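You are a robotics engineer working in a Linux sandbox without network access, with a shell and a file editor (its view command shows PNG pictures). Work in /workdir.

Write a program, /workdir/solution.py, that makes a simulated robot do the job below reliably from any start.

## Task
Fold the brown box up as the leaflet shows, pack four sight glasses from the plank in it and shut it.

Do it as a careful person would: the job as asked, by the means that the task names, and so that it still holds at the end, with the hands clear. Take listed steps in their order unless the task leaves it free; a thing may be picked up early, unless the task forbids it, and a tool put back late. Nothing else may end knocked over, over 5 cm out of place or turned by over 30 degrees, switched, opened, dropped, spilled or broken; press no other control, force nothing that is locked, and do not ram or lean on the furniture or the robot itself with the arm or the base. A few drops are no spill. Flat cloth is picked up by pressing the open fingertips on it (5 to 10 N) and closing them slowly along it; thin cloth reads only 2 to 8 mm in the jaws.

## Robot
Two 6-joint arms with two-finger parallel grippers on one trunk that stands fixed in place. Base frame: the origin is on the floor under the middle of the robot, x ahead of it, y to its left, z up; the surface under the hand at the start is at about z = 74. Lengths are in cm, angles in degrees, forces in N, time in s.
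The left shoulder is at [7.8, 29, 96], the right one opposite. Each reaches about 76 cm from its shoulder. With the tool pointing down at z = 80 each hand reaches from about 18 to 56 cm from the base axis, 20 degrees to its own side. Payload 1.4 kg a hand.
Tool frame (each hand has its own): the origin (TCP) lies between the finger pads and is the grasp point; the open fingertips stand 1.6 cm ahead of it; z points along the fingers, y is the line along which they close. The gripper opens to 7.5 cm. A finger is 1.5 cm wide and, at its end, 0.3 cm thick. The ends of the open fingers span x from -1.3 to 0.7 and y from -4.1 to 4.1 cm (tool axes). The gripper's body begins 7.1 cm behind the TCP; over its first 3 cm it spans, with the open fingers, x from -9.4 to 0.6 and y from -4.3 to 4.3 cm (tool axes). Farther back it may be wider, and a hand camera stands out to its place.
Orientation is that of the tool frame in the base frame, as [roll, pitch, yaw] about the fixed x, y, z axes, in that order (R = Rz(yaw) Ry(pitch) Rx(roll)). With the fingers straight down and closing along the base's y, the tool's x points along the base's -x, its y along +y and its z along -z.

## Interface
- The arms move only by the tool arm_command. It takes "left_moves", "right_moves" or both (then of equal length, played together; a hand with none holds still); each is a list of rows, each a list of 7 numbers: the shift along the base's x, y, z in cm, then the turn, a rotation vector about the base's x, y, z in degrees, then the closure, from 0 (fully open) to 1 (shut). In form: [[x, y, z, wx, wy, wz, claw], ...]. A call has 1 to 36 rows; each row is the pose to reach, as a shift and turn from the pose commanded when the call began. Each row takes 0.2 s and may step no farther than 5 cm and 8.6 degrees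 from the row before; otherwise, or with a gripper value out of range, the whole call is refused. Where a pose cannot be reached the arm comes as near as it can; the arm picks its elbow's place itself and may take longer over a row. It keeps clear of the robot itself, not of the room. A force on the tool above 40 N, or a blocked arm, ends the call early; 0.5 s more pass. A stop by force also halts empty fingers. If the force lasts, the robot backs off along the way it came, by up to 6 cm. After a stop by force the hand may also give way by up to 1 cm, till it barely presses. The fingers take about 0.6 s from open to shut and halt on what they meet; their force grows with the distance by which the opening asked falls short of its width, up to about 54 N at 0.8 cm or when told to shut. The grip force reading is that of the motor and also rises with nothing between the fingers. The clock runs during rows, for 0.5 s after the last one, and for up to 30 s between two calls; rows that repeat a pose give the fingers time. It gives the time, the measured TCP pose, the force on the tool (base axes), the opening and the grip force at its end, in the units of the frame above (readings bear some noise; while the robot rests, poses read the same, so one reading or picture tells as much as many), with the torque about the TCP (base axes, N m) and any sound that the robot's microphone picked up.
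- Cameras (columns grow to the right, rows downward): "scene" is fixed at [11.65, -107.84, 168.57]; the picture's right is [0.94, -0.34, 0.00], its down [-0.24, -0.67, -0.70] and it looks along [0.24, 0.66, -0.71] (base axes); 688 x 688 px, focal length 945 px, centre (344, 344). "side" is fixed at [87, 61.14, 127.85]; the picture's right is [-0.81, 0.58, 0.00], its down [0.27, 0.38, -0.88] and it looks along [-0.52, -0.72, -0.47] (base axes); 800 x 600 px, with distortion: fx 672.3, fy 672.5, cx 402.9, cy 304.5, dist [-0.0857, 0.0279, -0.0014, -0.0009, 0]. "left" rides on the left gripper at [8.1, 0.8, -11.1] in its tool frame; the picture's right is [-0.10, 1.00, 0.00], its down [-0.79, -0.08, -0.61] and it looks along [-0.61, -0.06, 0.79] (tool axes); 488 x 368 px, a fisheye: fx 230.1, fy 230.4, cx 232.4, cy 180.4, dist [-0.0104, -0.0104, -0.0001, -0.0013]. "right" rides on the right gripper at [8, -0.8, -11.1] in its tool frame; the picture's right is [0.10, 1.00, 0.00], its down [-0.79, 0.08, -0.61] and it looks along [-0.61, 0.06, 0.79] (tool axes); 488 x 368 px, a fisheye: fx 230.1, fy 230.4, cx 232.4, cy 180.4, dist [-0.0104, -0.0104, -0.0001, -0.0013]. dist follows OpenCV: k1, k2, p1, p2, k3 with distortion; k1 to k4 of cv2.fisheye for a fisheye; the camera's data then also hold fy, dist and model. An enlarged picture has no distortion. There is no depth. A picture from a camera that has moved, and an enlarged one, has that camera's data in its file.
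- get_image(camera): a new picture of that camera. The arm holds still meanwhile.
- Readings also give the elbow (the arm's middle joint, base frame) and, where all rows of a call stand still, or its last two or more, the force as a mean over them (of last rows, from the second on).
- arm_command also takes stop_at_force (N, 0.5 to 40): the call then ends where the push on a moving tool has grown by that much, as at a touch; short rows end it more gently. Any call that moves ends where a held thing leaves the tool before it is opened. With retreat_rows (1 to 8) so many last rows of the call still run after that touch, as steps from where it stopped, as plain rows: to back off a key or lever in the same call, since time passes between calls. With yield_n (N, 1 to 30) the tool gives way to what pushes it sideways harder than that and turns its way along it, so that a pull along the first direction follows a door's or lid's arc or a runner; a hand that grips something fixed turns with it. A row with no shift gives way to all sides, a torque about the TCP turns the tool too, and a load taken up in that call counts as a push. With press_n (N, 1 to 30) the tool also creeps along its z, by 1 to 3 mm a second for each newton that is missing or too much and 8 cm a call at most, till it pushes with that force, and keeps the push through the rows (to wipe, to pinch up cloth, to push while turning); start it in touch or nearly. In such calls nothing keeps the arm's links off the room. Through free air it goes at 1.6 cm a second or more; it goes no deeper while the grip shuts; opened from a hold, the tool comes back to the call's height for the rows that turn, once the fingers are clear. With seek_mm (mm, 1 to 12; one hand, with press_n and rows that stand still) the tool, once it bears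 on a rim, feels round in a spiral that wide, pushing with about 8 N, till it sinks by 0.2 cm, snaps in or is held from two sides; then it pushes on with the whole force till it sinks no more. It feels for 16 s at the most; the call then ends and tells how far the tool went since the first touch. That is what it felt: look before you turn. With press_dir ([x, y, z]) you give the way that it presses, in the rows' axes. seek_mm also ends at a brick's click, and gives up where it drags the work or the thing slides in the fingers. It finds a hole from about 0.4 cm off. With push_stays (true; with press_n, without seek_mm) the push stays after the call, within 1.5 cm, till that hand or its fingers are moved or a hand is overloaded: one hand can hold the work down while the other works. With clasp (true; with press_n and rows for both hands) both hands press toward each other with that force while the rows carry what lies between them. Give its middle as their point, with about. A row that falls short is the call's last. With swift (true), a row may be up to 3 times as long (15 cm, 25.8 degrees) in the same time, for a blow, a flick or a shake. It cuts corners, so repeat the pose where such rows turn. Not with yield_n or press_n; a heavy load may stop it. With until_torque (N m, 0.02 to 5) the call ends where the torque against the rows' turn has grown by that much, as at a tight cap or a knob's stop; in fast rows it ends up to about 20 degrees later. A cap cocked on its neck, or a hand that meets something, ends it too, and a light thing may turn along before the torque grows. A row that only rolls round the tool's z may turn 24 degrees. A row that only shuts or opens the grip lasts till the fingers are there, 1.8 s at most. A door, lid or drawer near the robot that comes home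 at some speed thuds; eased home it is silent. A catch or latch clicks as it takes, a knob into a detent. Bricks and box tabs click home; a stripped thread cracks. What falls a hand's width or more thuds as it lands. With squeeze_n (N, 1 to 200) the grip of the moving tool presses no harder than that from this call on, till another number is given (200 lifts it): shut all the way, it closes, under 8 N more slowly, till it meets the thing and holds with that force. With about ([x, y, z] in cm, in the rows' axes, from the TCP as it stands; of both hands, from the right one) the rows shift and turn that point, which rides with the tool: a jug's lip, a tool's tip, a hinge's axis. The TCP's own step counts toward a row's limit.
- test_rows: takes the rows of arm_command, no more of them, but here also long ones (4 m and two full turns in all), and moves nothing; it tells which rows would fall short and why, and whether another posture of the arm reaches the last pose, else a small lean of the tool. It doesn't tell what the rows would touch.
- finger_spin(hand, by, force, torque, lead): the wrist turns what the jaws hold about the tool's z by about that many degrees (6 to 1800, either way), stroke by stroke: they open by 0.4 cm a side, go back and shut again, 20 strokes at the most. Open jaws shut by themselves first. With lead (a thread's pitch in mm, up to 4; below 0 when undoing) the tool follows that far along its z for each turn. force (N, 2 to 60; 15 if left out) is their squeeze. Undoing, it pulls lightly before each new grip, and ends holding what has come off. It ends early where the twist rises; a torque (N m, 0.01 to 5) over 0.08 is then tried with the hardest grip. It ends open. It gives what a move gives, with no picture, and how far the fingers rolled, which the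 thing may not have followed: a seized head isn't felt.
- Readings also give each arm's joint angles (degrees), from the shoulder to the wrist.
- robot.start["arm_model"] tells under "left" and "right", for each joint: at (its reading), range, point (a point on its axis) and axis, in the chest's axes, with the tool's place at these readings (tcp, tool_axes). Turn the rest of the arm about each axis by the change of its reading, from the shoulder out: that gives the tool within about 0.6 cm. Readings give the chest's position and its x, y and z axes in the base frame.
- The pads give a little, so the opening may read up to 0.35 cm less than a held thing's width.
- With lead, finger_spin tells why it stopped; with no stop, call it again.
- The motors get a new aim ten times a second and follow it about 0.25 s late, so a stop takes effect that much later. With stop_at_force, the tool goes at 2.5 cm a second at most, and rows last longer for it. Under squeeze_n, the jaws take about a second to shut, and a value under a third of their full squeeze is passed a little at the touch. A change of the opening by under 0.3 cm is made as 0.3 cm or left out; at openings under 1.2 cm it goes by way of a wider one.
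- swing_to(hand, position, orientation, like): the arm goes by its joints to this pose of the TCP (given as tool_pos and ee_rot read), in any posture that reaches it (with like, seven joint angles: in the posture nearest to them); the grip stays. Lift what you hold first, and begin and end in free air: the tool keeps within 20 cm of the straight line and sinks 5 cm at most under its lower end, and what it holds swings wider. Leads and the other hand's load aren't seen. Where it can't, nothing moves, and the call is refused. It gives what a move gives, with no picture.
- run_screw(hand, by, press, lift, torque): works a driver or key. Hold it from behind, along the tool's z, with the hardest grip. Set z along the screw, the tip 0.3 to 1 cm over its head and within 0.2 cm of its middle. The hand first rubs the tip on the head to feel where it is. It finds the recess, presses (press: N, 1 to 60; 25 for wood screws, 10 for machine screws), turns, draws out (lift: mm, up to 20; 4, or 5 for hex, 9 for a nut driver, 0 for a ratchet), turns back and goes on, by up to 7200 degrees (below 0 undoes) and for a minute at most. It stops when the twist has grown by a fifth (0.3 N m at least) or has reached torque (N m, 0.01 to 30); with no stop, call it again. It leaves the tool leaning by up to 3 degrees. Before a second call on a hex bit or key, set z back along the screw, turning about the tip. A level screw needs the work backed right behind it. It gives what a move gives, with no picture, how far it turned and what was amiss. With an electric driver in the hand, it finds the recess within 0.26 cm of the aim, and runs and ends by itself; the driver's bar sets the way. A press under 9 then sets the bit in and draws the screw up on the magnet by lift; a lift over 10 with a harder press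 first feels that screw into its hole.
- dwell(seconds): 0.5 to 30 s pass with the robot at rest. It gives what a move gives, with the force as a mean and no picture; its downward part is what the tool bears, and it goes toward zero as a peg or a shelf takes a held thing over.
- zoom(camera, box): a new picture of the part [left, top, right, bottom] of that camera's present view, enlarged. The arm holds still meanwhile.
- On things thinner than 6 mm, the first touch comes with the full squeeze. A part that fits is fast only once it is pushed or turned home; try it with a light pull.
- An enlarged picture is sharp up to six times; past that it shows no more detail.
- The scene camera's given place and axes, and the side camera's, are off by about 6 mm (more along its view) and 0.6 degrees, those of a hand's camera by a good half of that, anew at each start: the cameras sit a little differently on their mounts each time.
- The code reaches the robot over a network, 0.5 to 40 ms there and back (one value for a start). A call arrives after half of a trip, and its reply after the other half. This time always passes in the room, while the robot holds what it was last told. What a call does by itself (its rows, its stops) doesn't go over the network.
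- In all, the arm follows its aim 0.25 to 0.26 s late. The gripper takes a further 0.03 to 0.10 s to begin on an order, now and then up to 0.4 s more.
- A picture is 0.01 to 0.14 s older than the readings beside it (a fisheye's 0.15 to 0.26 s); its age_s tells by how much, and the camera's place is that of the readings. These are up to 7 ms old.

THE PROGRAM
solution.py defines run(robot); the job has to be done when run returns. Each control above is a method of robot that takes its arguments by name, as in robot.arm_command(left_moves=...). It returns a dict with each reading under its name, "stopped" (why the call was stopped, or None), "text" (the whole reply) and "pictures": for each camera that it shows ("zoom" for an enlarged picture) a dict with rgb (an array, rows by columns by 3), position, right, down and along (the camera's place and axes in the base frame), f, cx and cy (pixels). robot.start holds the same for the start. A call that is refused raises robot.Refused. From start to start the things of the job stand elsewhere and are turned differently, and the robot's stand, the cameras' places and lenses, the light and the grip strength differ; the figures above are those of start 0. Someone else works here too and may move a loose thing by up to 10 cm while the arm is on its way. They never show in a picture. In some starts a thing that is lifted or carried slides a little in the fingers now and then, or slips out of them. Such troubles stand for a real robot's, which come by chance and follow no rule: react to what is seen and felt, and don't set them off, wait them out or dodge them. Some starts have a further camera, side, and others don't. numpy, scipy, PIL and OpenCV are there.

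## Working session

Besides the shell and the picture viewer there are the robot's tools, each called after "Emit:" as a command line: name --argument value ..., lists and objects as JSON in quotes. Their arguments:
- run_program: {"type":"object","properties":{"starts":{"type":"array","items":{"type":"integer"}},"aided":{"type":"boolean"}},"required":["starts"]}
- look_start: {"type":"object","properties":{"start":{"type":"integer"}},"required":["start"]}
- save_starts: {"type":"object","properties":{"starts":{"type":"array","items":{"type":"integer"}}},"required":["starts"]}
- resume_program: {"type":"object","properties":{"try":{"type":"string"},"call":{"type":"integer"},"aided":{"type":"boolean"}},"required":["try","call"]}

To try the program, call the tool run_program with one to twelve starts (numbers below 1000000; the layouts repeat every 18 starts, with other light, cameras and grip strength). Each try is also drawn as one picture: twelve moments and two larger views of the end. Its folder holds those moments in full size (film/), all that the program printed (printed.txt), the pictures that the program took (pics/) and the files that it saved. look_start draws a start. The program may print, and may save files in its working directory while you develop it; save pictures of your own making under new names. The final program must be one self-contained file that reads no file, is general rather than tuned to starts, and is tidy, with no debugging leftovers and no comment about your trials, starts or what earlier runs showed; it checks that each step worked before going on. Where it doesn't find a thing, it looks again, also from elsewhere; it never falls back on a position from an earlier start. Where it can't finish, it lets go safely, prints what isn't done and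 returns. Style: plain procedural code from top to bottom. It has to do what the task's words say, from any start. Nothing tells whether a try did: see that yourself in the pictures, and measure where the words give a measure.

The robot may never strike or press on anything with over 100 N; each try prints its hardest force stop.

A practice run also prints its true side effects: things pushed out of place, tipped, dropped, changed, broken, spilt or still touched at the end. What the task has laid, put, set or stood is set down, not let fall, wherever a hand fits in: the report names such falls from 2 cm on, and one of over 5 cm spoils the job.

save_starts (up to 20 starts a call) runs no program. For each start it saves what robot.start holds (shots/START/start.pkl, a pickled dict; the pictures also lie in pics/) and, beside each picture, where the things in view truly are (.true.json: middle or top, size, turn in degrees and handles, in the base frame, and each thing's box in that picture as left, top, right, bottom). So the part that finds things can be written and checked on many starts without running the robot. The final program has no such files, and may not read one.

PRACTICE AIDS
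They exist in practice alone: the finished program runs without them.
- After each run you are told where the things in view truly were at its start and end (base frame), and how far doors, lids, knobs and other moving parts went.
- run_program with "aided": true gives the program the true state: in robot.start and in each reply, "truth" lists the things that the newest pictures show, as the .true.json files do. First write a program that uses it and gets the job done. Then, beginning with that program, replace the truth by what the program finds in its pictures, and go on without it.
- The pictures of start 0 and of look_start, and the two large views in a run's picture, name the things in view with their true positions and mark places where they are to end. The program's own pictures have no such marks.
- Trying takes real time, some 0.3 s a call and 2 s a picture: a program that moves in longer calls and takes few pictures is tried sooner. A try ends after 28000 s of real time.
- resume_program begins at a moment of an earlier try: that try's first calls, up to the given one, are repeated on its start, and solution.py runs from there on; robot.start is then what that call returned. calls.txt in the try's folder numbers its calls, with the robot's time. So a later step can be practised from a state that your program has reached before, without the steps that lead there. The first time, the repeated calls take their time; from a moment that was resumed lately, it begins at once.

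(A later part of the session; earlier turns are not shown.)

```bash
cd /workdir; cat lib.py
```

```text
import numpy as np, cv2, pickle, time, re
from scipy.spatial.transform import Rotation as Rot
np.set_printoptions(precision=2,suppress=True,linewidth=170)
TABLE=74.0
UP=np.array([0,0,1.]); EX=np.array([1.,0,0]); EY=np.array([0,1.,0]); Z3=np.zeros(3); Z6=np.zeros(6)
HANDS=('left','right')
class S: pass
def unit(v):
    v=np.asarray(v,float); return v/np.linalg.norm(v)
def rot(axis,deg):
    x,y,z=unit(axis); K=np.array([[0,-z,y],[z,0,-x],[-y,x,0]]); a=np.radians(deg)
    return np.eye(3)+np.sin(a)*K+(1-np.cos(a))*K@K
def rotvec(R): return np.degrees(Rot.from_matrix(R).as_rotvec())
def from_rpy(a): return Rot.from_euler('xyz',a,degrees=True).as_matrix()
def sind(a): return np.sin(np.radians(a))
def cosd(a): return np.cos(np.radians(a))
FLIP=np.diag([-1.,1,-1])
def ik(h,tip,R):
    s=1 if h=='left' else -1
    W=np.asarray(tip)-18.23*R[:,2]-4.4*R[:,0]
    d=W[:2]-[6,30*s]; a=np.degrees(np.arctan2(d[1],d[0]))
    M=rot(UP,-a)@R@FLIP
    pit,rol,yw=np.degrees([np.arctan2(M[0,2],M[2,2]),-np.arcsin(np.clip(M[1,2],-1,1)),np.arctan2(M[1,0],M[1,1])])
    r=np.hypot(*d)-2+7.4*sind(pit); z=W[2]-96+7.4*cosd(pit)
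    L1,L2=26.4,np.hypot(24.5,6); c=(r*r+z*z-L1*L1-L2*L2)/(2*L1*L2)
    if abs(c)>1: return None
    b=np.arccos(c)
    q2=np.degrees(np.arctan2(r,z)-np.arctan2(L2*np.sin(b),L1+L2*np.cos(b)))
    q3=np.degrees(b+np.arctan2(6,24.5))
    return np.array([a,q2,q3,pit-q2-q3+180,rol,yw])
def fk(h,q):
    s=1 if h=='left' else -1
    Z=rot(UP,q[0]); b=np.array([6,30*s,96.]); sh=b+2*Z[:,0]
    A=Z@rot(EY,q[1]); el=sh+26.4*A[:,2]; B=Z@rot(EY,q[1]+q[2]-90); j4=el+B@[24.5,0,6]
    C=Z@rot(EY,q[1]+q[2]+q[3]-180); W=j4-7.4*C[:,2]; M=C@rot(EX,q[4])@rot(UP,q[5]); R=M@FLIP
    return W+18.23*R[:,2]+4.4*R[:,0],R,np.array([b,sh,el,j4,W,W]),np.array([UP,Z[:,1],Z[:,1],Z[:,1],C[:,0],M[:,2]]),(C,B,A)
STIFF=np.array([260,470,330,16,18,13.])
def deflect(h,x):
    """command that leaves the point `at` of the tool at p while force F acts on it"""
    R=x['R']; tip=x['p']-R@x['at']; q=ik(h,tip,R)
    if q is None: return tip,R
    _,_,pts,ax,_=fk(h,q)
    tau=np.sum(ax*np.cross((x['p']-pts)/100,x['F']),1)
    return fk(h,q-np.degrees(tau/STIFF)+x['bias'])[:2]
LO=np.array([-140,-88,2,-88,-88,-118.]); HI=np.array([140,118,175,88,88,118.])
def margin(h,tip,R):
    q=ik(h,tip,R)
    if q is None: return -99
    pts=np.asarray(tip)+(np.array([[8.1,0,-12.7],[-4.4,0,-14],[-4.4,0,-20],[-9.4,0,-9.5]])@R.T)
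    d=np.linalg.norm(np.maximum(np.abs(pts-[4.1,0,82.3])-[12.2,43,2.6],0),axis=1)-[2.5,4,5,2.5]
    return min(np.minimum(q-LO,HI-q).min(),(q[2]-13.8-10)/3,d.min())
CAPS=[(0,[-.2,0,1.2],[-1.2,0,-5],.5),(0,[-.5,0,-6],[-9.5,0,-6],1.2),(0,[1,3.9,-8.7],[-9.5,4.2,-7.3],.6),(0,[1,-3.9,-8.7],[-9.5,-4.2,-7.3],.6),
(0,[-4.4,0,-10],[-4.4,0,-16.6],2.9),(0,[-2,0,-11.2],[9,0,-12],1.),(1,[0,0,0],[.5,0,-7.9],3.3),(1,[2.6,0,-5],[7.2,0,-7.1],3.3),(2,[-24.5,0,.5],[.5,0,0],4.1),(3,[0,0,0],[0,0,-26],4.5)]
CP=np.array([np.linspace(c[1],c[2],9) for c in CAPS]); CF=[c[0] for c in CAPS]; CR=np.repeat([c[3] for c in CAPS],9)
def balls(h,tip,R):
    q=ik(h,tip,R)
    if q is None: return None
    _,_,pts,_,(C,B,A)=fk(h,q)
    fr=[(tip-1.6*R[:,2],R),(pts[3],C),(pts[3],B),(pts[2],A)]
    return np.vstack([fr[f][0]+c@fr[f][1].T for f,c in zip(CF,CP)])
def gap(l,r):
    a,b=balls('left',*l[:2]),balls('right',*r[:2])
    if a is None or b is None: return 99
    return (np.linalg.norm(a[:,None]-b[None],axis=2)-CR[:,None]-CR[None]).min()
def tool(cam_az,lean_az=0,lean=0):
    """fingers down, camera side toward azimuth cam_az, then the tips swung toward lean_az by lean"""
    R=rot(UP,cam_az)@np.diag([1.,-1,-1])
    return rot(rot(UP,lean_az)@[0,-1,0],lean)@R
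def init(robot):
    S.robot=robot; S.r=robot.start; S.aim={}; S.sent={}
    for h in HANDS:
        S.sent[h]=meas(h); o=S.r[h+'_opening']
        S.aim[h]=dict(p=meas(h)[0],R=meas(h)[1],w=7.5 if o>7.2 else o,F=Z3,at=Z3,bias=Z6)
    S.log=[]; S.T={}; upd(robot.start); S.pics=dict(robot.start.get('pictures') or {})
    if 'scene' not in S.pics:
        r=robot.get_image(camera='scene'); upd(r); S.pics.update(r['pictures'])
    if 'Fake' not in str(robot):
        if 'side' not in S.pics and S.r['time']>0:
            try: r=robot.get_image(camera='side'); upd(r); S.pics.update(r['pictures'])
            except robot.Refused: pass
        pickle.dump(dict(robot.start,pictures=S.pics,truth=list(S.T.values())),open('resume.pkl','wb'))
def upd(r):
    for t in r.get('truth') or []: S.T[t['name'].replace('brown box ','')]={**t,'when':S.r['time']}
def meas(h):
    R=from_rpy(S.r[h+'_ee_rot']); return np.array(S.r[h+'_tool_pos'])+1.6*R[:,2],R
def W(p=None,R=None,w=None,F=None,at=None,n=None,bias=None):
    return {k:(np.asarray(v,float) if k!='n' else v) for k,v in dict(p=p,R=R,w=w,F=F,at=at,n=n,bias=bias).items() if v is not None}
def blend(a,b,t):
    o={k:a[k]+(b[k]-a[k])*t for k in ('p','w','F','at','bias')}
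    o['R']=Rot.from_rotvec(rotvec(b['R']@a['R'].T)*t,degrees=True).as_matrix()@a['R']
    return o
def rows_for(h,ways,step,turn):
    a=S.aim[h]; out=[]
    for w in ways:
        b={**a,**w}
        ca,cb=[deflect(h,x) for x in (a,b)]
        n=max(w.get('n',1),int(np.ceil(max(np.linalg.norm(cb[0]-ca[0])/step,np.linalg.norm(rotvec(cb[1]@ca[1].T))/turn)-1e-6)))
        out+=[blend(a,b,k/n) for k in range(1,n+1)]; a=out[-1]
    return out
def where():
    import traceback; return ' '.join(f'{f.name}:{f.lineno}' for f in traceback.extract_stack() if 'solution' in f.filename and f.name not in ('where','move','mv'))
def move(left=None,right=None,step=3.5,turn=7.5,**kw):
    seq={h:rows_for(h,w,step,turn) for h,w in (('left',left),('right',right)) if w}
    n=max(len(v) for v in seq.values())
    for h in seq: seq[h]+=[seq[h][-1]]*(n-len(seq[h]))
    cmd={h:[deflect(h,x) for x in seq[h]] for h in seq}
    for h in seq:
        m=[margin(h,p,R) for p,R in cmd[h]]
        if min(m)<0: print('UNREACH',h,np.argmin(m),len(m),round(min(m),1),where())
    m=[gap(*[cmd[h][i] if h in seq else S.sent[h] for h in HANDS]) for i in range(n)]
    if min(m)<0.7: print('UNREACH gap',np.argmin(m),n,round(min(m),1),where())
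    i=0; big=3 if kw.get('swift') else 1
    while i<n:
        j=i
        while j<min(len(cmd[h]),i+36):
            prev={h:cmd[h][j-1] if j>i else S.sent[h] for h in seq}
            if any(np.linalg.norm(cmd[h][j][0]-prev[h][0])>4.5*big or np.linalg.norm(rotvec(cmd[h][j][1]@prev[h][1].T))>8.5*big for h in seq):
                for h in seq:
                    (p0,R0),(p1,R1)=prev[h],cmd[h][j]
                    cmd[h].insert(j,((p0+p1)/2,Rot.from_rotvec(rotvec(R1@R0.T)/2,degrees=True).as_matrix()@R0)); seq[h].insert(j,seq[h][j])
                n+=1
            else: j+=1
        a={}
        for h in seq:
            p0,R0=S.sent[h]
            a[h+'_moves']=[[*map(float,(p-1.6*R[:,2])-(p0-1.6*R0[:,2])),*map(float,rotvec(R@R0.T)),float(np.clip(1-x['w']/7.5,0,1))] for (p,R),x in zip(cmd[h][i:j],seq[h][i:j])]
        S.r=S.robot.arm_command(**a,**kw)
        for h in seq: S.sent[h]=cmd[h][j-1]; S.aim[h]=seq[h][j-1]
        S.log.append((dict(S.sent),{k:v for k,v in S.r.items() if k not in ('text','pictures')},kw)); pickle.dump(S.log,open('log2.pkl','wb'))
        extra=[k for k in S.r if not k.startswith(('left_','right_','chest','stopped')) and k not in ('text','time','pictures','truth') and 'allow a turn' not in k and 'so far' not in k]
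        for l in S.r.get('text','').splitlines():
            if re.search('click|thud|crack|heard|sound',l): print('   SOUND',l[:90])
        if extra: print('   note',{k:str(S.r[k])[:80] for k in extra})
        if any('reach' in k for k in extra): raise RuntimeError('reach')
        if S.r['stopped']:
            print('STOP',S.r['stopped'][15:23],'limit' if 'limit' in S.r['stopped'] else S.r['stopped'][31:50],end=' ')
            for h in (HANDS if 'limit' in S.r['stopped'] else seq): S.sent[h]=meas(h)
            if 'left the tool' in S.r['stopped']:
                i+=max(0,int(re.search(r'row (\d+)',S.r['stopped']).group(1))-1); continue
            for h in (HANDS if 'limit' in S.r['stopped'] else seq): S.aim[h]={**S.aim[h],'p':here(h),'R':meas(h)[1],'F':Z3,'bias':Z6}
            break
        i=j
    return S.r
def mv(h,ways,**kw): return move(**{h:ways},**kw)
def box_truth():
    t=S.T['brown box']; S.c=np.array([*t['centre'][:2],TABLE]); S.psi=(t['yaw']%360)-180
    if False:
        d=np.array(S.T['wall top']['pivot'])-S.c; a=np.degrees(np.arctan2(d[1],d[0]))-90
        if abs(a-S.psi)<1: S.psi=(a+S.psi)/2
    S.B=rot(UP,S.psi)
def P(u,v,z): return S.c+S.B@[u,v,z]
def V(u,v,z): return S.B@[u,v,z]
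def Tl(cam_az,lean_az=0,lean=0): return S.B@tool(cam_az,lean_az,lean)
def fs(v,n=1): return ' '.join(f'{x:.{n}f}' for x in v)
def show(tag,h):
    p,R=meas(h); a=S.aim[h]
    print(f'{tag} {h[0]}',fs(loc(h),2),'|e',fs(S.B.T@(here(h)-a['p'])),'|r',fs(S.B.T@rotvec(R@a['R'].T),0),'|F',fs(F(h),0),'|',S.r[h+'_opening'],S.r[h+'_finger_force'])
def proj(p,X):
    d=np.asarray(X)-p['position']; z=d@p['along']
    return np.array([p['cx']+p['f']*(d@p['right'])/z,p['cy']+p['f']*(d@p['down'])/z])
def snap(tag,X=None,half=20,cam='scene'):
    if X is None: X=P(0,0,3)
    p=S.pics[cam]; c=proj(p,X); s=half*p['f']/np.linalg.norm(np.asarray(X)-p['position'])
    H,Wd=p['rgb'].shape[:2]
    r=S.robot.zoom(camera=cam,box=[int(v) for v in [max(0,c[0]-s),max(0,c[1]-s),min(Wd,c[0]+s),min(H,c[1]+s)]])
    upd(r); report(tag,r); return r
def pic(tag,cam):
    r=S.robot.get_image(camera=cam); upd(r); report(tag,r); return r
SHORT={'right':'N','left':'F','front':'f','back':'b','side':'S','ear':'E','wall':'W','lid':'L','wing':'w','flap':'t','top':'T','inner':'I'}
def report(tag,r):
    o=[]
    for t in r.get('truth') or []:
        n=t['name'].replace('brown box ','')
        if 'now' in t and abs(t['now'])>0.5: o.append(f"{''.join(SHORT.get(x,x) for x in n.split())} {t['now']:.0f}")
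        if n=='brown box': o.append(f"box {t['centre'][0]} {t['centre'][1]} {t['yaw']%360-180:.0f}"+(f" tilt {t['tilt']}" if t['tilt'] else ''))
    print('==',tag,'; '.join(o))
def loc(h): return S.B.T@(here(h)-S.c)
def F(h): return S.B.T@S.r[h+'_contact_force']
def here(h):
    p,R=meas(h); return p+R@S.aim[h]['at']
def force(h): return np.array(S.r[h+'_contact_force'])
def trim(h,tol=.15,n=3):
    for i in range(n):
        a=S.aim[h]
        if np.linalg.norm(here(h)-a['p'])<tol: break
        qa,qm=ik(h,a['p']-a['R']@a['at'],a['R']),ik(h,*meas(h))
        if qa is None or qm is None: break
        mv(h,[W(bias=a['bias']+np.clip(qa-qm,-3,3))])
def touch(h,level=4.,dz=.2,n=14):
    f0=force(h)[2]
    for i in range(n):
        mv(h,[W(S.aim[h]['p']-dz*UP)])
        if force(h)[2]-f0>level and here(h)[2]-S.aim[h]['p'][2]>.05: return True
    print('no touch'); return False
def push(h,want,n=4,tol=2.5):
    """bring the force on the tool to `want` where it stands"""
    mv(h,[W(here(h),F=want,n=3)])
    for i in range(n):
        d=want-force(h)
        if np.linalg.norm(d)<tol: break
        mv(h,[W(here(h),F=S.aim[h]['F']+.6*d,n=2)])
def land(h,p,R,w,at=Z3,high=4):
    mv(h,[W(p+high*UP,R,w,Z3,at,bias=Z6),W(p+1.0*UP)]); trim(h); return touch(h)
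def floc(h,side):
    p,R=meas(h); return S.B.T@(p+R[:,1]*side*S.r[h+'_opening']/2-S.c)
def crease(th): return np.interp(th,[0,15,180],[0,15,81])*.2
def drag(h,to):
    land(h,P(0,-5,.3),Tl(270),7.5); push(h,8*UP); p=S.aim[h]['p']; f=S.aim[h]['F']; d=np.r_[to-S.c[:2],0]
    mv(h,[W(F=f-5*unit(d)),W(p+d)],step=.7); mv(h,[W(F=Z3),W(S.aim[h]['p']+7*UP)]); snap('drag'); box_truth()
    if 'Fake' in str(S.robot): S.c=np.r_[to,74]; S.T['brown box']['centre']=[*to,74]
def load_offset(h):
    R=meas(h)[1]; M=np.array(S.r[h+'_moment'])*100+np.cross(-1.6*R[:,2],force(h))
    return np.cross(UP,M)/max(5,force(h)[2])
def repoint(h,at):
    a=S.aim[h]; S.aim[h]={**a,'p':a['p']+a['R']@(at-a['at']),'at':at}
def opening(h): return S.r[h+'_opening']
def grip(h): return S.r[h+'_finger_force']
def go(h,p,R,w=None,via=()):
    a=S.aim[h]; q=[ik(h,a['p']-a['R']@a['at'],a['R']),*[ik(h,*x) for x in via],ik(h,p,R)]; repoint(h,Z3); ways=[]
    for a,b in zip(q,q[1:]):
        n=int(np.abs(b-a).max()/7)+1
        ways+=[W(*fk(h,a+(b-a)*k/n)[:2],w,Z3,bias=Z6) for k in range(1,n+1)]
    mv(h,ways,step=4.4,turn=8.4)
def park(h):
    s=1 if h=='left' else -1; repoint(h,Z3); p=S.aim[h]['p']
    if p[2]<TABLE+12: mv(h,[W(np.r_[p[:2],TABLE+12],F=Z3,bias=Z6)])
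    go(h,np.array([34,22 if s>0 else -46,96.]),tool(180))
```

```bash
cd /workdir; cat f1.py f2.py f3.py f4.py f5.py e1.py; tail -20 solution.py; cat mk.sh dry.py
```

```text
S.quiet=()
FLAPS={'far':('left side',(8.25,-2),0,4.23,270),'near':('right side',(-8.25,-2),180,4.23,270),
 'farw':('left lid wing',(7.78,-23),0,3.42,270),'nearw':('right lid wing',(-7.78,-23),180,3.42,270),
 'tuck':('lid flap',(0,-29.35),270,3.45,180),'inner':('inner wall',(0,13.2),90,4.5,180)}
def angle(name):
    if name=='inner wall': return sum(S.T.get(n,{}).get('now',0) for n in ('inner wall','wall top'))
    return S.T.get(name,{}).get('now',0)
def look(h,tag=''):
    r=S.robot.get_image(camera=h); upd(r); r2=S.robot.get_image(camera='side' if 'side' in S.pics else 'scene'); upd(r2)
    if r['pictures']:
        S.nobs=getattr(S,'nobs',0)+1
        pickle.dump(dict(h=h,pic=r['pictures'][h],r={k:v for k,v in S.r.items() if k not in ('text','pictures','truth')},T=dict(S.T),tag=tag),open(f'obs{S.nobs:03d}.pkl','wb'))
    box_truth()
def state(tag):
    print('==',tag,f"t{S.r['time']:.0f} box {fs(S.c[:2])} {S.psi:.0f}",*[f"{''.join(SHORT.get(x,x) for x in n.split())}{t['now']:.0f}" for n,t in S.T.items() if abs(t.get('now',0))>1.5 and t.get('when')==S.r['time'] and n not in S.quiet],*([f"tilt {S.T['brown box']['tilt']}"] if S.T['brown box']['tilt'] else []))
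def peek(tag):
    upd(S.robot.get_image(camera='side' if 'side' in S.pics else 'scene')); c,p,B=S.c,S.psi,S.B; box_truth(); state(tag); S.c,S.psi,S.B=c,p,B
def wall(s,goal=83,hold=12,tries=8,cam=270,ve=-11.3):
    h='right'; name='left side' if s>0 else 'right side'; out=90-90*s; L=4.23; level=-2; deep=150
    side=-np.sign(Tl(cam)[:,1]@V(s,0,0))
    def inner(w): return np.array([0,side*(w/2+.3),0])
    def more(): return S.aim[h]['F']+.7*(N-force(h)[2])*UP
    for attempt in range(tries+1):
        repoint(h,Z3); mv(h,[W(P(s*8.25,-4,7.5),Tl(cam,out,5),7.5,Z3,bias=Z6)]); look(h,name); state(name)
        th=angle(name); o=V(s,0,0)
        if th>=goal or attempt==tries: return th>=goal
        if th<6:
            t0=level-4; N=24
            land(h,P(s*13.0,ve,0),Tl(cam,out,t0),7.5,at=-inner(6.9)); push(h,7*UP,2)
            mv(h,[W(F=S.aim[h]['F']+4*o),W(S.aim[h]['p']-1.4*o)],step=.3); push(h,N*UP)
            for i in range(24):
                t0+=.6; mv(h,[W(R=Tl(cam,out,t0),F=more())],squeeze_n=200)
                if load_offset(h)@o<1.5: break
            level=t0; txt=f'level {t0:.1f} lo {load_offset(h)@o:.1f}'; repoint(h,Z3); w=7.5
            while w>5.6 and grip(h)<11:
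                w-=.35; mv(h,[W(w=w,F=more())]); txt+=f' g{grip(h):.0f}'
            w0=opening(h); repoint(h,inner(w0)); S.aim[h]['w']=0.; txt+=f' w0 {w0}'
            for t in (11,22,33):
                mv(h,[W(R=Tl(cam,out,level+t),F=more()+(4*o if t<30 else 0),at=inner(opening(h)-.2))],turn=6,squeeze_n=14); txt+=f' {opening(h)}/{force(h)[2]:.0f}'
                if S.r['stopped'] or opening(h)<4: break
            print(txt)
        else:
            d=min(4.5,7.5-L*cosd(th)-1.0); t0=level+1.5; N=21
            land(h,P(s*(8.25-d-.3),-2,.3),Tl(cam,out,t0),7.5,at=inner(7.5)); push(h,N*UP); txt=f'd {d:.1f} lo {load_offset(h)@o:.1f}'; w=7.5
            while w>d+.6 and grip(h)<7:
                w-=.35; mv(h,[W(w=w,F=more(),at=inner(w))])
            S.aim[h]['w']=0.; txt+=f' w0 {opening(h)}'; T=38
            for t in (12,25,T):
                mv(h,[W(R=Tl(cam,out,level+t),F=more()+(5*o if t==12 else 0),at=inner(opening(h)-.4))],turn=5,squeeze_n=12); txt+=f' {opening(h)}/{force(h)[2]:.0f}'
                if S.r['stopped']: break
            if th>20 and not S.r['stopped']:
                w=opening(h); S.aim[h]['w']=w; wt=(d-.4)*sind(deep)/sind(deep-T)
                for x in np.linspace(w,wt,max(2,int((w-wt)/.45)+1))[1:]:
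                    mv(h,[W(w=x,F=more(),at=inner(x),n=2)],squeeze_n=35); txt+=f' {opening(h)}/{force(h)[2]:.0f}'
                txt+=f' wt {wt:.1f}'; S.r=S.robot.dwell(seconds=hold); deep+=5
            print(txt,end=' '); peek('held')
        w=opening(h); S.aim[h]['w']=w; a=S.aim[h]
        mv(h,[W(w=7.5,at=inner(7.5),R=Tl(cam,out,level+20),F=6*UP,n=4),W(a['p']+6.5*UP,Tl(cam,out,10),F=Z3)],squeeze_n=200)
def place(to):
    h='right'
    for i in range(3):
        if np.linalg.norm(S.c[:2]-to)<1.8: return
        land(h,P(0,-4,.3),Tl(270),7.5); push(h,9*UP); p=S.aim[h]['p']; f=S.aim[h]['F']; d=np.r_[to-S.c[:2],0]
        mv(h,[W(F=f-5*unit(d)),W(p+d)],step=.7); mv(h,[W(F=Z3),W(S.aim[h]['p']+8*UP)]); look(h,'drag')
        if 'Fake' in str(S.robot): S.c=np.r_[to,74]; S.T['brown box']['centre']=[*to,74]
def rise(h,dz=8,**k):
    repoint(h,Z3); mv(h,[W(F=Z3),W(S.aim[h]['p']+dz*UP,bias=Z6,**k)])
def wall_angle(s): return angle('left side' if s>0 else 'right side')
def hold(h,s,v,R,z=1.4):
    u=s*(8.25+3*cosd(wall_angle(s)))
    mv(h,[W(P(u,v,8),R,4.5,Z3,Z3,bias=Z6)]); trim(h); mv(h,[W(P(u,v,z))]); trim(h)
    mv(h,[W(P(s*8.25,v,z),w=0,n=4),W(n=2)],squeeze_n=200); show('hold',h)
def let_go(h):
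    mv(h,[W(here(h),w=4.5,F=Z3,n=3),W(here(h)+8*UP,bias=Z6)])
def tilted(R,az,deg): return rot(S.B@rot(UP,az)@[0,-1,0],deg)@R
def ear(h,s,e,R,top=150):
    th=wall_angle(s); r=4.1; w=3.6; R=tilted(R,90+90*s,8); at=np.array([0,np.sign(R[:,1]@V(s,0,0))*w/2,0])
    def way(f,z=1.3,off=0):
        rho=1.2*abs(sind(f))+.7*max(0,-cosd(f))+off; k=np.interp(f,[0,15,155],[0,1.5,4])
        n=np.array([s*cosd(f),e*sind(f),0]); q=np.array([s*(8.4+z*cosd(82)),e*8.33,z])+r*np.array([-s*sind(f),e*cosd(f),0])+rho*n
        return W(P(*q),R,w,k*V(*n),at)
    mv(h,[way(0,7,1.5)]); trim(h); mv(h,[way(0,1.3,1.8)]+[way(f) for f in range(0,top+1,15)],step=1.)
    show('ear',h); peek('bent')
    mv(h,[way(top-40),way(top-55,7.5)],step=2)
def ears():
    hold('left',-1,6,tilted(Tl(90,270,32),0,6)); look('right'); state('held')
    for s,e in ((1,1),(1,-1),(-1,-1)): ear('right',s,e,Tl(270,90,8 if e>0 else 33))
    let_go('left'); mv('left',[W(P(-9,12,9),Tl(90,270,25),3.6)]); look('right'); state('ears')
    hold('right',1,-4,tilted(Tl(270,90,25),180,4)); look('left'); state('held')
    ear('left',-1,1,Tl(90,270,33)); look('left'); state('ears')
def front():
    h='left'; side=20; u=1.
    def way(v,z,lean,w,Fv=0,Fz=0): return W(P(u,v,z),tilted(Tl(180,0,side),270,lean),w,V(0,Fv,Fz),np.array([0,-w/2,0]))
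    def arc(a,r=7,k=2): return way(8.65+r*cosd(a),.15+r*sind(a),45,0,k*sind(a),-k*cosd(a))
    a=dict(S.aim['right']); piv=P(0,-8.68,0)
    def pitch(b): Q=rot(V(1,0,0),b); return W(piv+Q@(a['p']-piv),Q@a['R'])
    mv(h,[way(16,12,45,0),way(21,9,45,0)]); mv('right',[pitch(15)],turn=3); mv(h,[way(20.3,2.6,45,0)]); trim(h); peek('pitched')
    mv(h,[way(15.2,2.4,45,0)],step=1); peek('under')
    move(left=[{**arc(x),'n':3} for x in (30,42,54)],right=[{**pitch(x),'n':3} for x in (10,5,0)]); peek('54'); show('',h)
    mv(h,[arc(x,k=3) for x in (66,78,90)],step=.8); peek('90'); show('',h)
    for v,z,lean,w,fv,fz in ((7.2,7.2,38,4.5,3,-2),(5.8,6.2,30,4.5,3,-4),(5.2,4.8,25,4.3,0,5),(5.4,3.2,14,3.8,-3,4),(6.0,1.6,4,3.0,-3,2),(6.8,1.2,0,2.1,0,0)):
        mv(h,[way(v,z,lean,w,fv,abs(fz))],step=.6,turn=4); peek(f'{v} {z}'); show('',h)
    mv(h,[W(P(u,8.35,1.2),w=0,at=Z3,F=Z3,n=5),W(n=3)]); peek('shut'); show('',h); print(S.r['text'][-300:])
    let_go(h); look(h); state('front')
def setbox(c,psi): S.c=np.r_[c[:2],TABLE]; S.psi=psi; S.B=rot(UP,psi)
def carry(h,c,psi):
    if 'Fake' in str(S.robot): S.T['brown box'].update(centre=[*c,74],yaw=psi+180)
    a=S.aim[h]; p=S.B.T@(a['p']-S.c); R=S.B.T@a['R']; c0,p0=S.c.copy(),S.psi; ways=[]
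    for t in np.linspace(0,1,5)[1:]:
        setbox(c0[:2]+t*(np.array(c)-c0[:2]),p0+t*(psi-p0)); ways.append(W(P(*p),S.B@R))
    mv(h,ways,step=1.5,turn=5)
def lidframe():
    t,k=S.T.get('lid',{'when':0}),S.T.get('lid flap',{'when':0}); U=V(1,0,0)
    if k['when']>t['when']: d=rot(U,k['now'])@unit(np.array(k['centre'])-k['pivot']); d=unit(d-(d@U)*U); o=np.array(k['pivot'])-16.3*d
    else: o=np.array(t['pivot']); d=np.array(t['centre'])-o; d=unit(d-(d@U)*U)
    return o,d,np.cross(d,U)
def tip_tray(b):
    a=S.aim['left']; piv=P(0,8.8,0); Q=rot(V(1,0,0),-b); mv('left',[W(piv+Q@(a['p']-piv),Q@a['R'])],turn=4)
def hold_front():
    h='left'; R=Tl(180,0,20)
    mv(h,[W(P(0,8.35,8),R,4.,Z3,Z3,bias=Z6)]); trim(h); mv(h,[W(P(0,8.35,1.6))]); trim(h); mv(h,[W(w=0,n=4),W(n=2)],squeeze_n=200); show('hold',h)
def raise_lid():
    h='right'; a=dict(S.aim['left']); piv=P(0,8.8,0); R=Tl(150,60,45)
    def pitch(b): Q=rot(V(1,0,0),-b); return W(piv+Q@(a['p']-piv),Q@a['R'])
    def arc(g,r=20): return W(P(0,-8.68-r*cosd(g),r*sind(g)),R,0)
    mv(h,[W(P(0,-20,18),R,0,Z3,Z3,bias=Z6),W(P(0,-36,16))]); mv('left',[pitch(14)],turn=3); mv(h,[W(P(0,-35,3.5))]); peek('pitched')
    mv(h,[W(P(0,-28.5,3.5))],step=1.5)
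    move(right=[{**arc(g),'n':3} for g in (20,30,40)],left=[{**pitch(b),'n':3} for b in (9,4,0)]); peek('40')
    mv(h,[arc(g) for g in (55,70,85,95)]+[W(P(0,-8.68+15*sind(x),4.5+15*cosd(x))) for x in (8,16)],step=2); peek('up'); show('',h)
    mv(h,[W(P(0,-12,24)),W(P(0,-22,28))])
def wingpose(s,f,lean,back=0,fr=None):
    o,d,n=fr; e=s*cosd(f)*V(1,0,0)+sind(f)*n
    z=-(d*cosd(lean)+e*sind(lean)); x=-(e*cosd(lean)-d*sind(lean))
    return W(o+V(s*7.78,0,0)+12*d+2.2*e-back*z,np.c_[x,np.cross(z,x),z])
def wing(s,top=120):
    h='right'; fr=lidframe(); lean=3
    mv(h,[{**wingpose(s,0,lean,7,fr),'w':4.},wingpose(s,0,lean,6,fr)]); trim(h); mv(h,[wingpose(s,0,lean,0,fr)],step=1.5); trim(h)
    mv(h,[W(w=0,n=4),W(n=2)],squeeze_n=25); show('wing',h)
    mv(h,[wingpose(s,f,lean,0,fr) for f in range(15,top+1,15)],turn=6); peek('rolled'); show('',h)
    mv(h,[wingpose(s,f,lean,0,fr) for f in (95,80,65)]); mv(h,[W(w=3.,n=3),wingpose(s,65,lean,7,fr)]); peek('let')
def tuck():
    h='right'; o,d,n=lidframe(); U=V(1,0,0); fr=(P(0,-13.05,.15),V(0,-1,0),UP)
    def pose(o,d,n,f,back=0,**k):
        e=d*cosd(f)+n*sind(f); z=-e; x=-U
        return W(o+16.3*d+(1.5+back)*e,np.c_[x,np.cross(z,x),z],**k)
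    a=pose(o,d,n,0,6); go(h,a['p'],a['R'],4.); trim(h); mv(h,[pose(o,d,n,0)],step=1.5); trim(h); mv(h,[W(w=0,n=4),W(n=2)],squeeze_n=25); show('tuck',h)
    g=np.degrees(np.arctan2(d[2],-d@V(0,1,0))); ways=[]
    for t in np.linspace(0,1,8)[1:]:
        x=g*(1-t); dd=V(0,-cosd(x),sind(x)); ways.append(pose(P(0,-8.68,.35)+4.37*dd,dd,np.cross(dd,U),90*t))
    mv(h,ways,step=2); peek('down'); show('',h)
    side=-np.sign(S.aim[h]['R'][:,1]@V(0,1,0)); w=5.
    def way(f,r=2.3): return W(P(0,-29.35+r*sind(f-90)-.15*cosd(f-90),.15+r*cosd(f-90)+.15*sind(f-90)),w=w,at=np.array([0,side*w/2,0]),F=V(0,-4*cosd(f-90),4*sind(f-90)))
    mv(h,[{**way(90),'n':4}]+[way(f) for f in (110,130,150,170)],step=.5,squeeze_n=200); peek('swept'); show('',h)
    mv(h,[W(F=10*UP,n=3)]); peek('pressed'); show('',h)
    mv(h,[way(140),way(100),W(P(0,-33,8),F=Z3),W(P(0,-38,18))],step=1.5); peek('let')
def swung(h,a,piv,Q,**k): return W(piv+Q@(a['p']-piv),Q@a['R'],**k)
def fly(*stops):
    """left hand takes the tray through (front edge, psi, pitch) stops"""
    a=S.aim['left']; p=S.B.T@(a['p']-S.c); R=S.B.T@a['R']; ways=[]
    x0=np.r_[P(0,8.8,0),S.psi,getattr(S,'pitch',0)]
    for x1 in stops:
        for t in np.linspace(0,1,4)[1:]:
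            x=x0+t*(np.array(x1)-x0); S.B=rot(UP,x[3])@rot(EX,-x[4]); S.c=x[:3]-S.B@[0,8.8,0]; ways.append(W(P(*p),S.B@R))
        x0=np.array(x1,float)
    S.psi,S.pitch=x0[3:]; mv('left',ways,step=2.5,turn=6); trim('left')
def lid_truth(h='right'):
    c=(S.c,S.psi,S.B); look(h,'lid'); S.c,S.psi,S.B=c
    d=V(0,-1,-.07); U=V(1,0,0); guess=(P(0,-13.05,-.1),unit(d),np.cross(unit(d),U),U)
    if 'Fake' in str(S.robot): return guess
    for cam in ('scene','left'): upd(S.robot.get_image(camera=cam))
    upd(S.robot.get_image(camera='side'))
    from scipy.optimize import least_squares
    seen={n:t for n,t in S.T.items() if n in ('lid','lid flap','left lid wing','right lid wing','back wall','brown box') and t['when']>=S.r['time']-.01}
    def fr(x): M=Rot.from_rotvec(x[3:]).as_matrix()@np.c_[guess[3],guess[1],guess[2]]; return guess[0]+x[:3],M[:,1],M[:,2],M[:,0]
    def res(x):
        o,d,n,U=fr(x); r=[x[:3]*.05,x[3:]*.5]
        for k,t in seen.items():
            if k=='lid': r+=[o-t['pivot'],15*np.cross(U,t['axis']),o+8.15*d-t['centre']]
            if k=='lid flap': r+=[o+16.3*d-t['pivot'],15*np.cross(U,t['axis'])]
            if 'wing' in k: r+=[np.cross(o+(7.78 if 'left' in k else -7.78)*U-t['pivot'],d),15*np.cross(d,t['axis'])]
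            if k=='brown box': r+=[.5*(o-13.05*d+n-t['centre'])]
        return np.concatenate(r)
    x=least_squares(res,np.zeros(6)).x; o,d,n,U=fr(x); print('lid',list(seen),S.B.T@(o+16.3*d-guess[0]-16.3*guess[1]),S.B.T@np.degrees(x[3:]))
    return o,d,n,U
def flappose(s,f,fr,r=2.2,back=0,shift=Z3,**k):
    o,d,n,U=fr; e=s*cosd(f)*U+sind(f)*n
    return W(o+s*7.78*U+(12.3+back)*d+r*e+shift,np.c_[-e,np.cross(d,e),-d],**k)
def wing2(s,fr,top=120):
    h='right'; a=flappose(s,0,fr,back=9); go(h,a['p'],a['R'],6.); trim(h); mv(h,[flappose(s,0,fr)],step=1.5); trim(h)
    mv(h,[W(w=0,n=4),W(n=2)],squeeze_n=25); show('wing',h)
    mv(h,[flappose(s,f,fr) for f in np.linspace(0,top,9)[1:]],turn=6); peek('rolled'); show('',h)
    mv(h,[flappose(s,f,fr) for f in (100,80,62)]); mv(h,[W(w=2.5,n=3),flappose(s,62,fr,back=8)]); peek('let')
def tuckpose(f,fr,back=0,lam=35,**k):
    o,d,n,U=fr; e=d*cosd(f)+n*sind(f); z=-e*cosd(lam)+U*sind(lam); x=-(U*cosd(lam)+e*sind(lam))
    return W(o+16.3*d+1.5*e-back*z,np.c_[x,np.cross(z,x),z],**k)
def tuck2(fr,top=112):
    h='right'; a=tuckpose(0,fr,6); go(h,a['p'],a['R'],6.); trim(h); mv(h,[tuckpose(0,fr)],step=1.5); trim(h)
    mv(h,[W(w=0,n=4),W(n=2)],squeeze_n=25); show('tuck',h)
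    mv(h,[tuckpose(f,fr) for f in np.linspace(0,top,9)[1:]],turn=6); peek('rolled'); show('',h)
    mv(h,[tuckpose(f,fr) for f in (95,78,60)]); mv(h,[W(w=2.5,n=3),tuckpose(60,fr,6)]); peek('let')
def setair(*x): S.B=rot(UP,x[3])@rot(EX,-x[4]); S.c=np.array(x[:3])-S.B@[0,8.8,0]; S.psi,S.pitch=x[3:]
S.quiet=('right front ear','left front ear','inner wall','front wall','wall top','left side','right side','left back ear','right back ear')
def view_lid(s):
    fr=(P(0,-13.05,0),V(0,-1,0),V(0,0,1),V(1,0,0)); a=flappose(s,-30,fr,0,12,4*fr[2]); go('right',a['p'],a['R'],7.5); return lid_truth()
def flatten(s,N=21):
    h='right'; cam=270; out=90-90*s; d=4.0; v=-22; side=-np.sign(Tl(cam)[:,1]@V(s,0,0)); o=V(s,0,0)
    def inner(w): return np.array([0,side*w/2,0])
    def more(): return S.aim[h]['F']+.7*(N-force(h)[2])*UP
    go(h,P(s*7.5,v,9),Tl(cam,out,10),7.5); land(h,P(s*(7.78-d),v,.3),Tl(cam,out,10),7.5,at=inner(7.5),high=5); push(h,N*UP); txt=''
    for w,t in ((6.3,12),(5.7,22),(5.1,31),(4.4,38),(3.6,40),(2.8,38),(2.2,32),(2.0,18),(2.0,6)):
        mv(h,[W(R=Tl(cam,out,t),w=w,F=more(),at=inner(w),n=2)],squeeze_n=30); upd(S.robot.get_image(camera='side')); txt+=f' {angle("left lid wing" if s>0 else "right lid wing"):.0f}:{opening(h)}/{grip(h):.0f}/{force(h)[2]:.0f}'
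        if S.r['stopped']: break
    print(txt); show('',h)
    mv(h,[W(R=Tl(cam,out,30),w=3.,at=inner(3.),F=8*UP,n=2),W(w=7.5,at=inner(7.5),n=4),W(S.aim[h]['p']+7*UP,F=Z3)],squeeze_n=200); repoint(h,Z3); look(h,'wing'); state('flattened')
def hinges(tag):
    for cam in ('side','scene','left'): upd(S.robot.get_image(camera=cam))
    c=(S.c,S.psi,S.B); box_truth(); state(tag); S.c,S.psi,S.B=c
def lidpoint(beta,tl,s,off=.25):
    a=beta+tl; return P(0,-8.68-4.37*cosd(beta)-s*cosd(a)-off*sind(a),.15+4.37*sind(beta)+s*sind(a)-off*cosd(a))
def shut():
    h='right'; hold_front(); a=dict(S.aim['left']); piv=P(0,8.8,0); R=Tl(165,75,45); du=V(2,0,0)
    def pitch(b): return swung('left',a,piv,rot(V(1,0,0),-b))
    go(h,P(2,-37,10),R,0); mv('left',[pitch(13)],turn=3); mv(h,[W(P(2,-34,3.))]); trim(h); mv(h,[W(P(2,-24.5,3.))],step=1.5); hinges('under')
    move(right=[W(du+lidpoint(g,0,12),n=3) for g in (16,22,28)],left=[{**pitch(b),'n':3} for b in (9,4,0)]); hinges('28')
    mv(h,[W(du+lidpoint(g,0,s)) for g,s in ((40,10),(55,8))],step=1.5); hinges('55')
    mv(h,[W(du+lidpoint(g,l,s),R) for g,l,s in ((70,0,7),(85,0,6),(90,10,6))],step=1.5); hinges('up'); show('',h)
    mv('left',[W(w=3,n=3),W(P(0,8.4,6.5)),W(P(-2,11,7),Tl(180,270,35),0),W(P(-2,9.3,2.5))]); trim('left')
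    for l,s in ((25,6.3),(35,6.6),(45,7),(55,8),(65,9),(73,10)):
        mv(h,[W(du+lidpoint(90,l,s),Tl(165,75,45-l/4))],step=.7); trim(h,n=1); hinges(f'L{l}')
    show('',h)
def tuck_in():
    h='right'; du=V(2,0,0)
    mv('left',[W(P(-2,11.5,4)),W(P(-2,11.3,6.6))]); trim('left'); mv('left',[W(P(-2,9,5.6)),W(P(-2,7.2,4.95))],step=.5); trim('left',n=1); hinges('guided'); show('','left')
    for l in (79,84):
        mv(h,[W(du+lidpoint(90,l,10.3))],step=.4); trim(h,n=1); hinges(f'L{l}'); show('',h)
    mv('left',[W(P(-2,11,5.5)),W(P(-2,13,7))],step=1); hinges('left off')
    mv(h,[W(du+lidpoint(90,90,10.6))],step=.4); push(h,10*UP,2); hinges('pressed'); show('',h)
    rise(h,6); hinges('free')
    for i in range(3): S.r=S.robot.dwell(seconds=15); hinges('later')
def run(robot):
    init(robot); look('right'); S.quiet=S.quiet[:7]
    shut()
    go(h,P(2,-37,10),R,0); mv('left',[pitch(13)],turn=3); mv(h,[W(P(2,-34,3.))]); trim(h); mv(h,[W(P(2,-24.5,3.))],step=1.5); hinges('under')
    move(right=[W(du+lidpoint(g,0,12),n=3) for g in (16,22,28)],left=[{**pitch(b),'n':3} for b in (9,4,0)]); hinges('28')
    mv(h,[W(du+lidpoint(g,0,s)) for g,s in ((40,10),(55,8))],step=1.5); hinges('55')
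    mv(h,[W(du+lidpoint(g,l,s),R) for g,l,s in ((70,0,7),(85,0,6),(90,10,6))],step=1.5); hinges('up'); show('',h)
    mv('left',[W(w=3,n=3),W(P(0,8.4,6.5)),W(P(-2,11,7),Tl(180,270,35),0),W(P(-2,9.3,2.5))]); trim('left')
    for l,s in ((25,6.3),(35,6.6),(45,7),(55,8),(65,9),(73,10)):
        mv(h,[W(du+lidpoint(90,l,s),Tl(165,75,45-l/4))],step=.7); trim(h,n=1); hinges(f'L{l}')
    show('',h)
def tuck_in():
    h='right'; du=V(2,0,0)
    mv('left',[W(P(-2,11.5,4)),W(P(-2,11.3,6.6))]); trim('left'); mv('left',[W(P(-2,9,5.6)),W(P(-2,7.2,4.95))],step=.5); trim('left',n=1); hinges('guided'); show('','left')
    for l in (79,84):
        mv(h,[W(du+lidpoint(90,l,10.3))],step=.4); trim(h,n=1); hinges(f'L{l}'); show('',h)
    mv('left',[W(P(-2,11,5.5)),W(P(-2,13,7))],step=1); hinges('left off')
    mv(h,[W(du+lidpoint(90,90,10.6))],step=.4); push(h,10*UP,2); hinges('pressed'); show('',h)
    rise(h,6); hinges('free')
    for i in range(3): S.r=S.robot.dwell(seconds=15); hinges('later')
def run(robot):
    init(robot); look('right'); S.quiet=S.quiet[:7]
    shut(); tuck_in()
#!/bin/bash
cd /workdir; cat lib.py "$@" > solution.py
import sys,pickle,json,glob,runpy,numpy as np,io,contextlib
from scipy.spatial.transform import Rotation as Rot
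class Fake:
    class Refused(Exception): pass
    def __init__(s,n):
        if len(n)==3:
            s.start=pickle.load(open(glob.glob(f'/workdir/runs/{n}_*/resume.pkl')[0],'rb')); s.truth=s.start['truth']
        else:
            s.start=pickle.load(open(f'/workdir/shots/{n}/start.pkl','rb'))
            s.truth=[t for f in glob.glob(f'/workdir/shots/{n}/pics/*.true.json') for t in json.load(open(f))['things']]
        s.start['truth']=s.truth; s.r={k:v for k,v in s.start.items() if k not in('pictures','truth','arm_model')}
        s.cmd={h:(np.array(s.r[h+'_tool_pos']),Rot.from_euler('xyz',s.r[h+'_ee_rot'],degrees=True)) for h in('left','right')}
    def arm_command(s,left_moves=None,right_moves=None,**kw):
        for h,m in(('left',left_moves),('right',right_moves)):
            if m:
                p,R=s.cmd[h]; p=p+m[-1][:3]; R=Rot.from_rotvec(m[-1][3:6],degrees=True)*R; s.cmd[h]=(p,R)
                M=R.as_matrix(); q=p.copy(); q[2]=max(q[2],74-1.6*M[2,2]+abs(M[2,1])*3.75*(1-m[-1][6])); s.r[h+'_contact_force']=[0,0,min(25,30*(q[2]-p[2]))]; s.r[h+'_opening']=7.5*(1-m[-1][6])
                s.r[h+'_tool_pos']=list(q); s.r[h+'_ee_rot']=list(R.as_euler('xyz',degrees=True))
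        return dict(s.r,pictures={},text='')
    def zoom(s,**k): return dict(pictures={})
    def get_image(s,**k): return dict(pictures={})
    def dwell(s,**k): return dict(s.r,pictures={},text='')
for n in sys.argv[1:]:
    o=io.StringIO()
    with contextlib.redirect_stdout(o): runpy.run_path('/workdir/solution.py')['run'](Fake(n))
    L=o.getvalue().splitlines()
    print(n); [print('  ',l) for l in [l for l in L if 'UNREACH' in l][:12]]
```

Emit:
resume_program --try "068_start15" --call 775 --aided true

```text
start 15: the program ran to its end; ended at 871 s after 112 calls; force stops 0; side effects: sg box lid is still touched; picture: runs/069_start15/film.png
truly, at the start (base frame, cm): brown box middle [43.7, -16.9, 74.1], turned -174.0 degrees; sight glass middle [48.5, 8.7, 75.8], turned 80.0 degrees; brown box inside top [43.7, -17.1, 74.3], turned -174.0 degrees; sight glass middle [32.5, 8.7, 75.8], turned 0.0 degrees; sight glass middle [56.5, 8.7, 75.8], turned 120.0 degrees; sight glass middle [40.5, 8.7, 75.8], turned 40.0 degrees; plank middle [44.5, 8.7, 74.4], turned -90.0 degrees; brown box right side middle [33.4, -18.0, 74.1], turned to 0.0 degrees (shut 90.0, open 0.0); brown box right front ear middle [32.3, -7.0, 74.1], turned to -0.0 degrees (shut 90.0, open 0.0); brown box inner wall middle [42.1, -1.3, 74.1], turned to 0.0 degrees (shut 90.0, open 0.0); brown box wall top middle [42.3, -3.7, 74.1], turned to -0.0 degrees (shut 90.0, open 0.0); brown box front wall middle [42.6, -6.2, 74.1], turned to -0.0 degrees (shut 90.0, open 0.0); brown box right back ear middle [34.5, -28.7, 74.1], turned to 0.0 degrees (shut 90.0, open 0.0); brown box back wall middle [44.8, -27.7, 74.1], turned to -0.0 degrees (shut 90.0, open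 0.0); brown box left front ear middle [52.8, -4.9, 74.1], turned to -0.0 degrees (shut 90.0, open 0.0); duster middle [64.8, 21.9, 76.0], its own corners [[53.0, 22.4, 74.1], [65.1, 27.8, 74.1], [76.0, 13.9, 76.5], [72.8, 23.3, 75.8]], 21% lying open
truly, at the end (base frame, cm): brown box middle [37.3, -12.1, 74.1], turned 170.0 degrees; sight glass middle [48.5, 8.7, 75.8], turned 80.0 degrees; brown box inside top [37.3, -12.3, 74.3], turned 170.0 degrees; sight glass middle [32.5, 8.7, 75.8], turned 0.0 degrees; sight glass middle [56.5, 8.7, 75.8], turned 120.0 degrees; sight glass middle [40.5, 8.7, 75.8], turned 40.0 degrees; brown box lid middle [36.9, -14.3, 82.6], turned to 66.4 degrees (shut 90.0, open 0.0); brown box wall top middle [38.8, -3.9, 78.5], turned to 82.5 degrees (shut 90.0, open 0.0); brown box lid flap middle [38.4, -6.2, 87.9], turned to -9.1 degrees (shut 90.0, open 0.0); brown box front wall middle [38.8, -3.6, 76.3], turned to 89.4 degrees (shut 90.0, open 0.0); brown box left lid wing middle [44.8, -14.6, 81.4], turned to 87.0 degrees (shut 90.0, open 0.0); brown box left side middle [45.4, -13.5, 76.3], turned to 88.9 degrees (shut 90.0, open 0.0); brown box right lid wing middle [27.8, -12.3, 82.5], turned to 10.2 degrees (shut 90.0, open 0.0); plank middle [44.5, 8.7, 74.4], turned -90.0 degrees; brown box left back ear middle [41.6, -21.4, 76.3], turned to 88.9 degrees (shut 90.0, open 0.0); brown box back wall middle [35.8, -20.9, 76.3], turned to 82.5 degrees (shut 90.0, open 0.0)
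truly, parts that move: brown box right side turns from 90 (shut) to 0 (open) degrees: 0 at the start, 0 to 88.9 on the way, 88.9 at the end; brown box right front ear turns from 90 (shut) to 0 (open) degrees: -0 at the start, -0 to 90 on the way, 89.5 at the end; brown box inner wall turns from 90 (shut) to 0 (open) degrees: 0 at the start, 0 to 101.4 on the way, 96.4 at the end; brown box wall top turns from 90 (shut) to 0 (open) degrees: -0 at the start, -0 to 82.8 on the way, 82.5 at the end; brown box front wall turns from 90 (shut) to 0 (open) degrees: -0 at the start, -0 to 90.6 on the way, 89.4 at the end; brown box right back ear turns from 90 (shut) to 0 (open) degrees: 0 at the start, 0 to 88.2 on the way, 88.2 at the end; brown box back wall turns from 90 (shut) to 0 (open) degrees: -0 at the start, -0.2 to 90.7 on the way, 82.5 at the end; brown box left front ear turns from 90 (shut) to 0 (open) degrees: -0 at the start, -0 to 90 on the way, 90 at the end
hold l -0.07 8.30 1.52 |e -0.1 -0.1 -0.1 |r -0 0 0 |F 3 -2 2 | 0.86 37.9
== under t784 box 38.4 -11.4 -10 FLw87 L2 Lt62 tilt 10
== 28 t786 box 38.2 -12.5 -10 FLw87 L14 Lt55 NLw78
== 55 t788 box 38.2 -12.3 -11 FLw87 L42 Lt54 NLw78
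== up t790 box 38.2 -11.7 -11 FLw87 L84 Lt54 FbE94 bW27 NLw78
 r 1.62 -8.04 10.75 |e -0.4 -0.2 0.3 |r 0 -2 0 |F 2 -9 3 | 0.0 40.9
== L25 t798 box 35.9 -13.0 -8 FLw87 L57 FbE88 bW75 NbE88 tilt 13
== L35 t799 box 35.9 -13.1 -8 FLw87 L57 Lt54 FbE89 bW83 tilt 13
== L45 t801 box 35.9 -13.2 -8 FLw87 L62 Lt54 FbE89 bW88 tilt 12
== L55 t803 box 35.9 -13.3 -8 FLw87 L62 Lt44 FbE90 bW91 tilt 8
== L65 t805 box 35.9 -13.4 -9 FLw87 L67 Lt22 FbE90 bW91 tilt 2
== L73 t807 box 35.8 -13.4 -9 FLw87 L73 Lt-10 FbE90 bW91 tilt 1
 r 1.92 1.20 7.85 |e -0.1 0.4 0.2 |r 1 0 -0 |F -1 -3 4 | 0.0 40.4
STOP 1 (left  he held thing left  STOP 1 (left  he held thing left  == guided t814 box 37.1 -13.0 -11 FLw87 L78 Lt-22 FbE89
 l -2.07 7.04 4.90 |e -0.1 -0.2 -0.1 |r -0 -0 0 |F -4 4 2 | 0.0 40.8
== L79 t816 box 37.2 -12.7 -11 FLw87 L82 Lt-45 FbE89
 r 2.20 1.71 6.93 |e 0.2 0.3 0.2 |r 1 -1 -0 |F 0 -2 6 | 0.0 40.4
== L84 t818 box 37.2 -12.7 -11 FLw87 L86 Lt-59 FbE89 bW86
 r 2.21 1.88 6.01 |e 0.2 0.3 0.2 |r 1 -0 -0 |F -3 -2 6 | 0.0 40.4
== left off t820 box 37.2 -12.6 -11 FLw87 L86 Lt-9 FbE89 bW86
== pressed t823 box 37.2 -12.6 -11 FLw87 L92 Lt-14 FbE90 bW87
 r 2.14 2.04 4.59 |e 0.0 -0.1 -0.3 |r 0 -0 0 |F -1 -1 9 | 0.0 41.0
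== free t824 box 37.3 -12.1 -10 FLw87 L67 Lt-9 FbE89 NLw10
== later t840 box 37.3 -12.1 -10 FLw87 L67 Lt-9 NLw10
== later t855 box 37.3 -12.1 -10 FLw87 L67 Lt-9 NLw10
== later t871 box 37.3 -12.1 -10 FLw87 L66 Lt-9 NLw10
```

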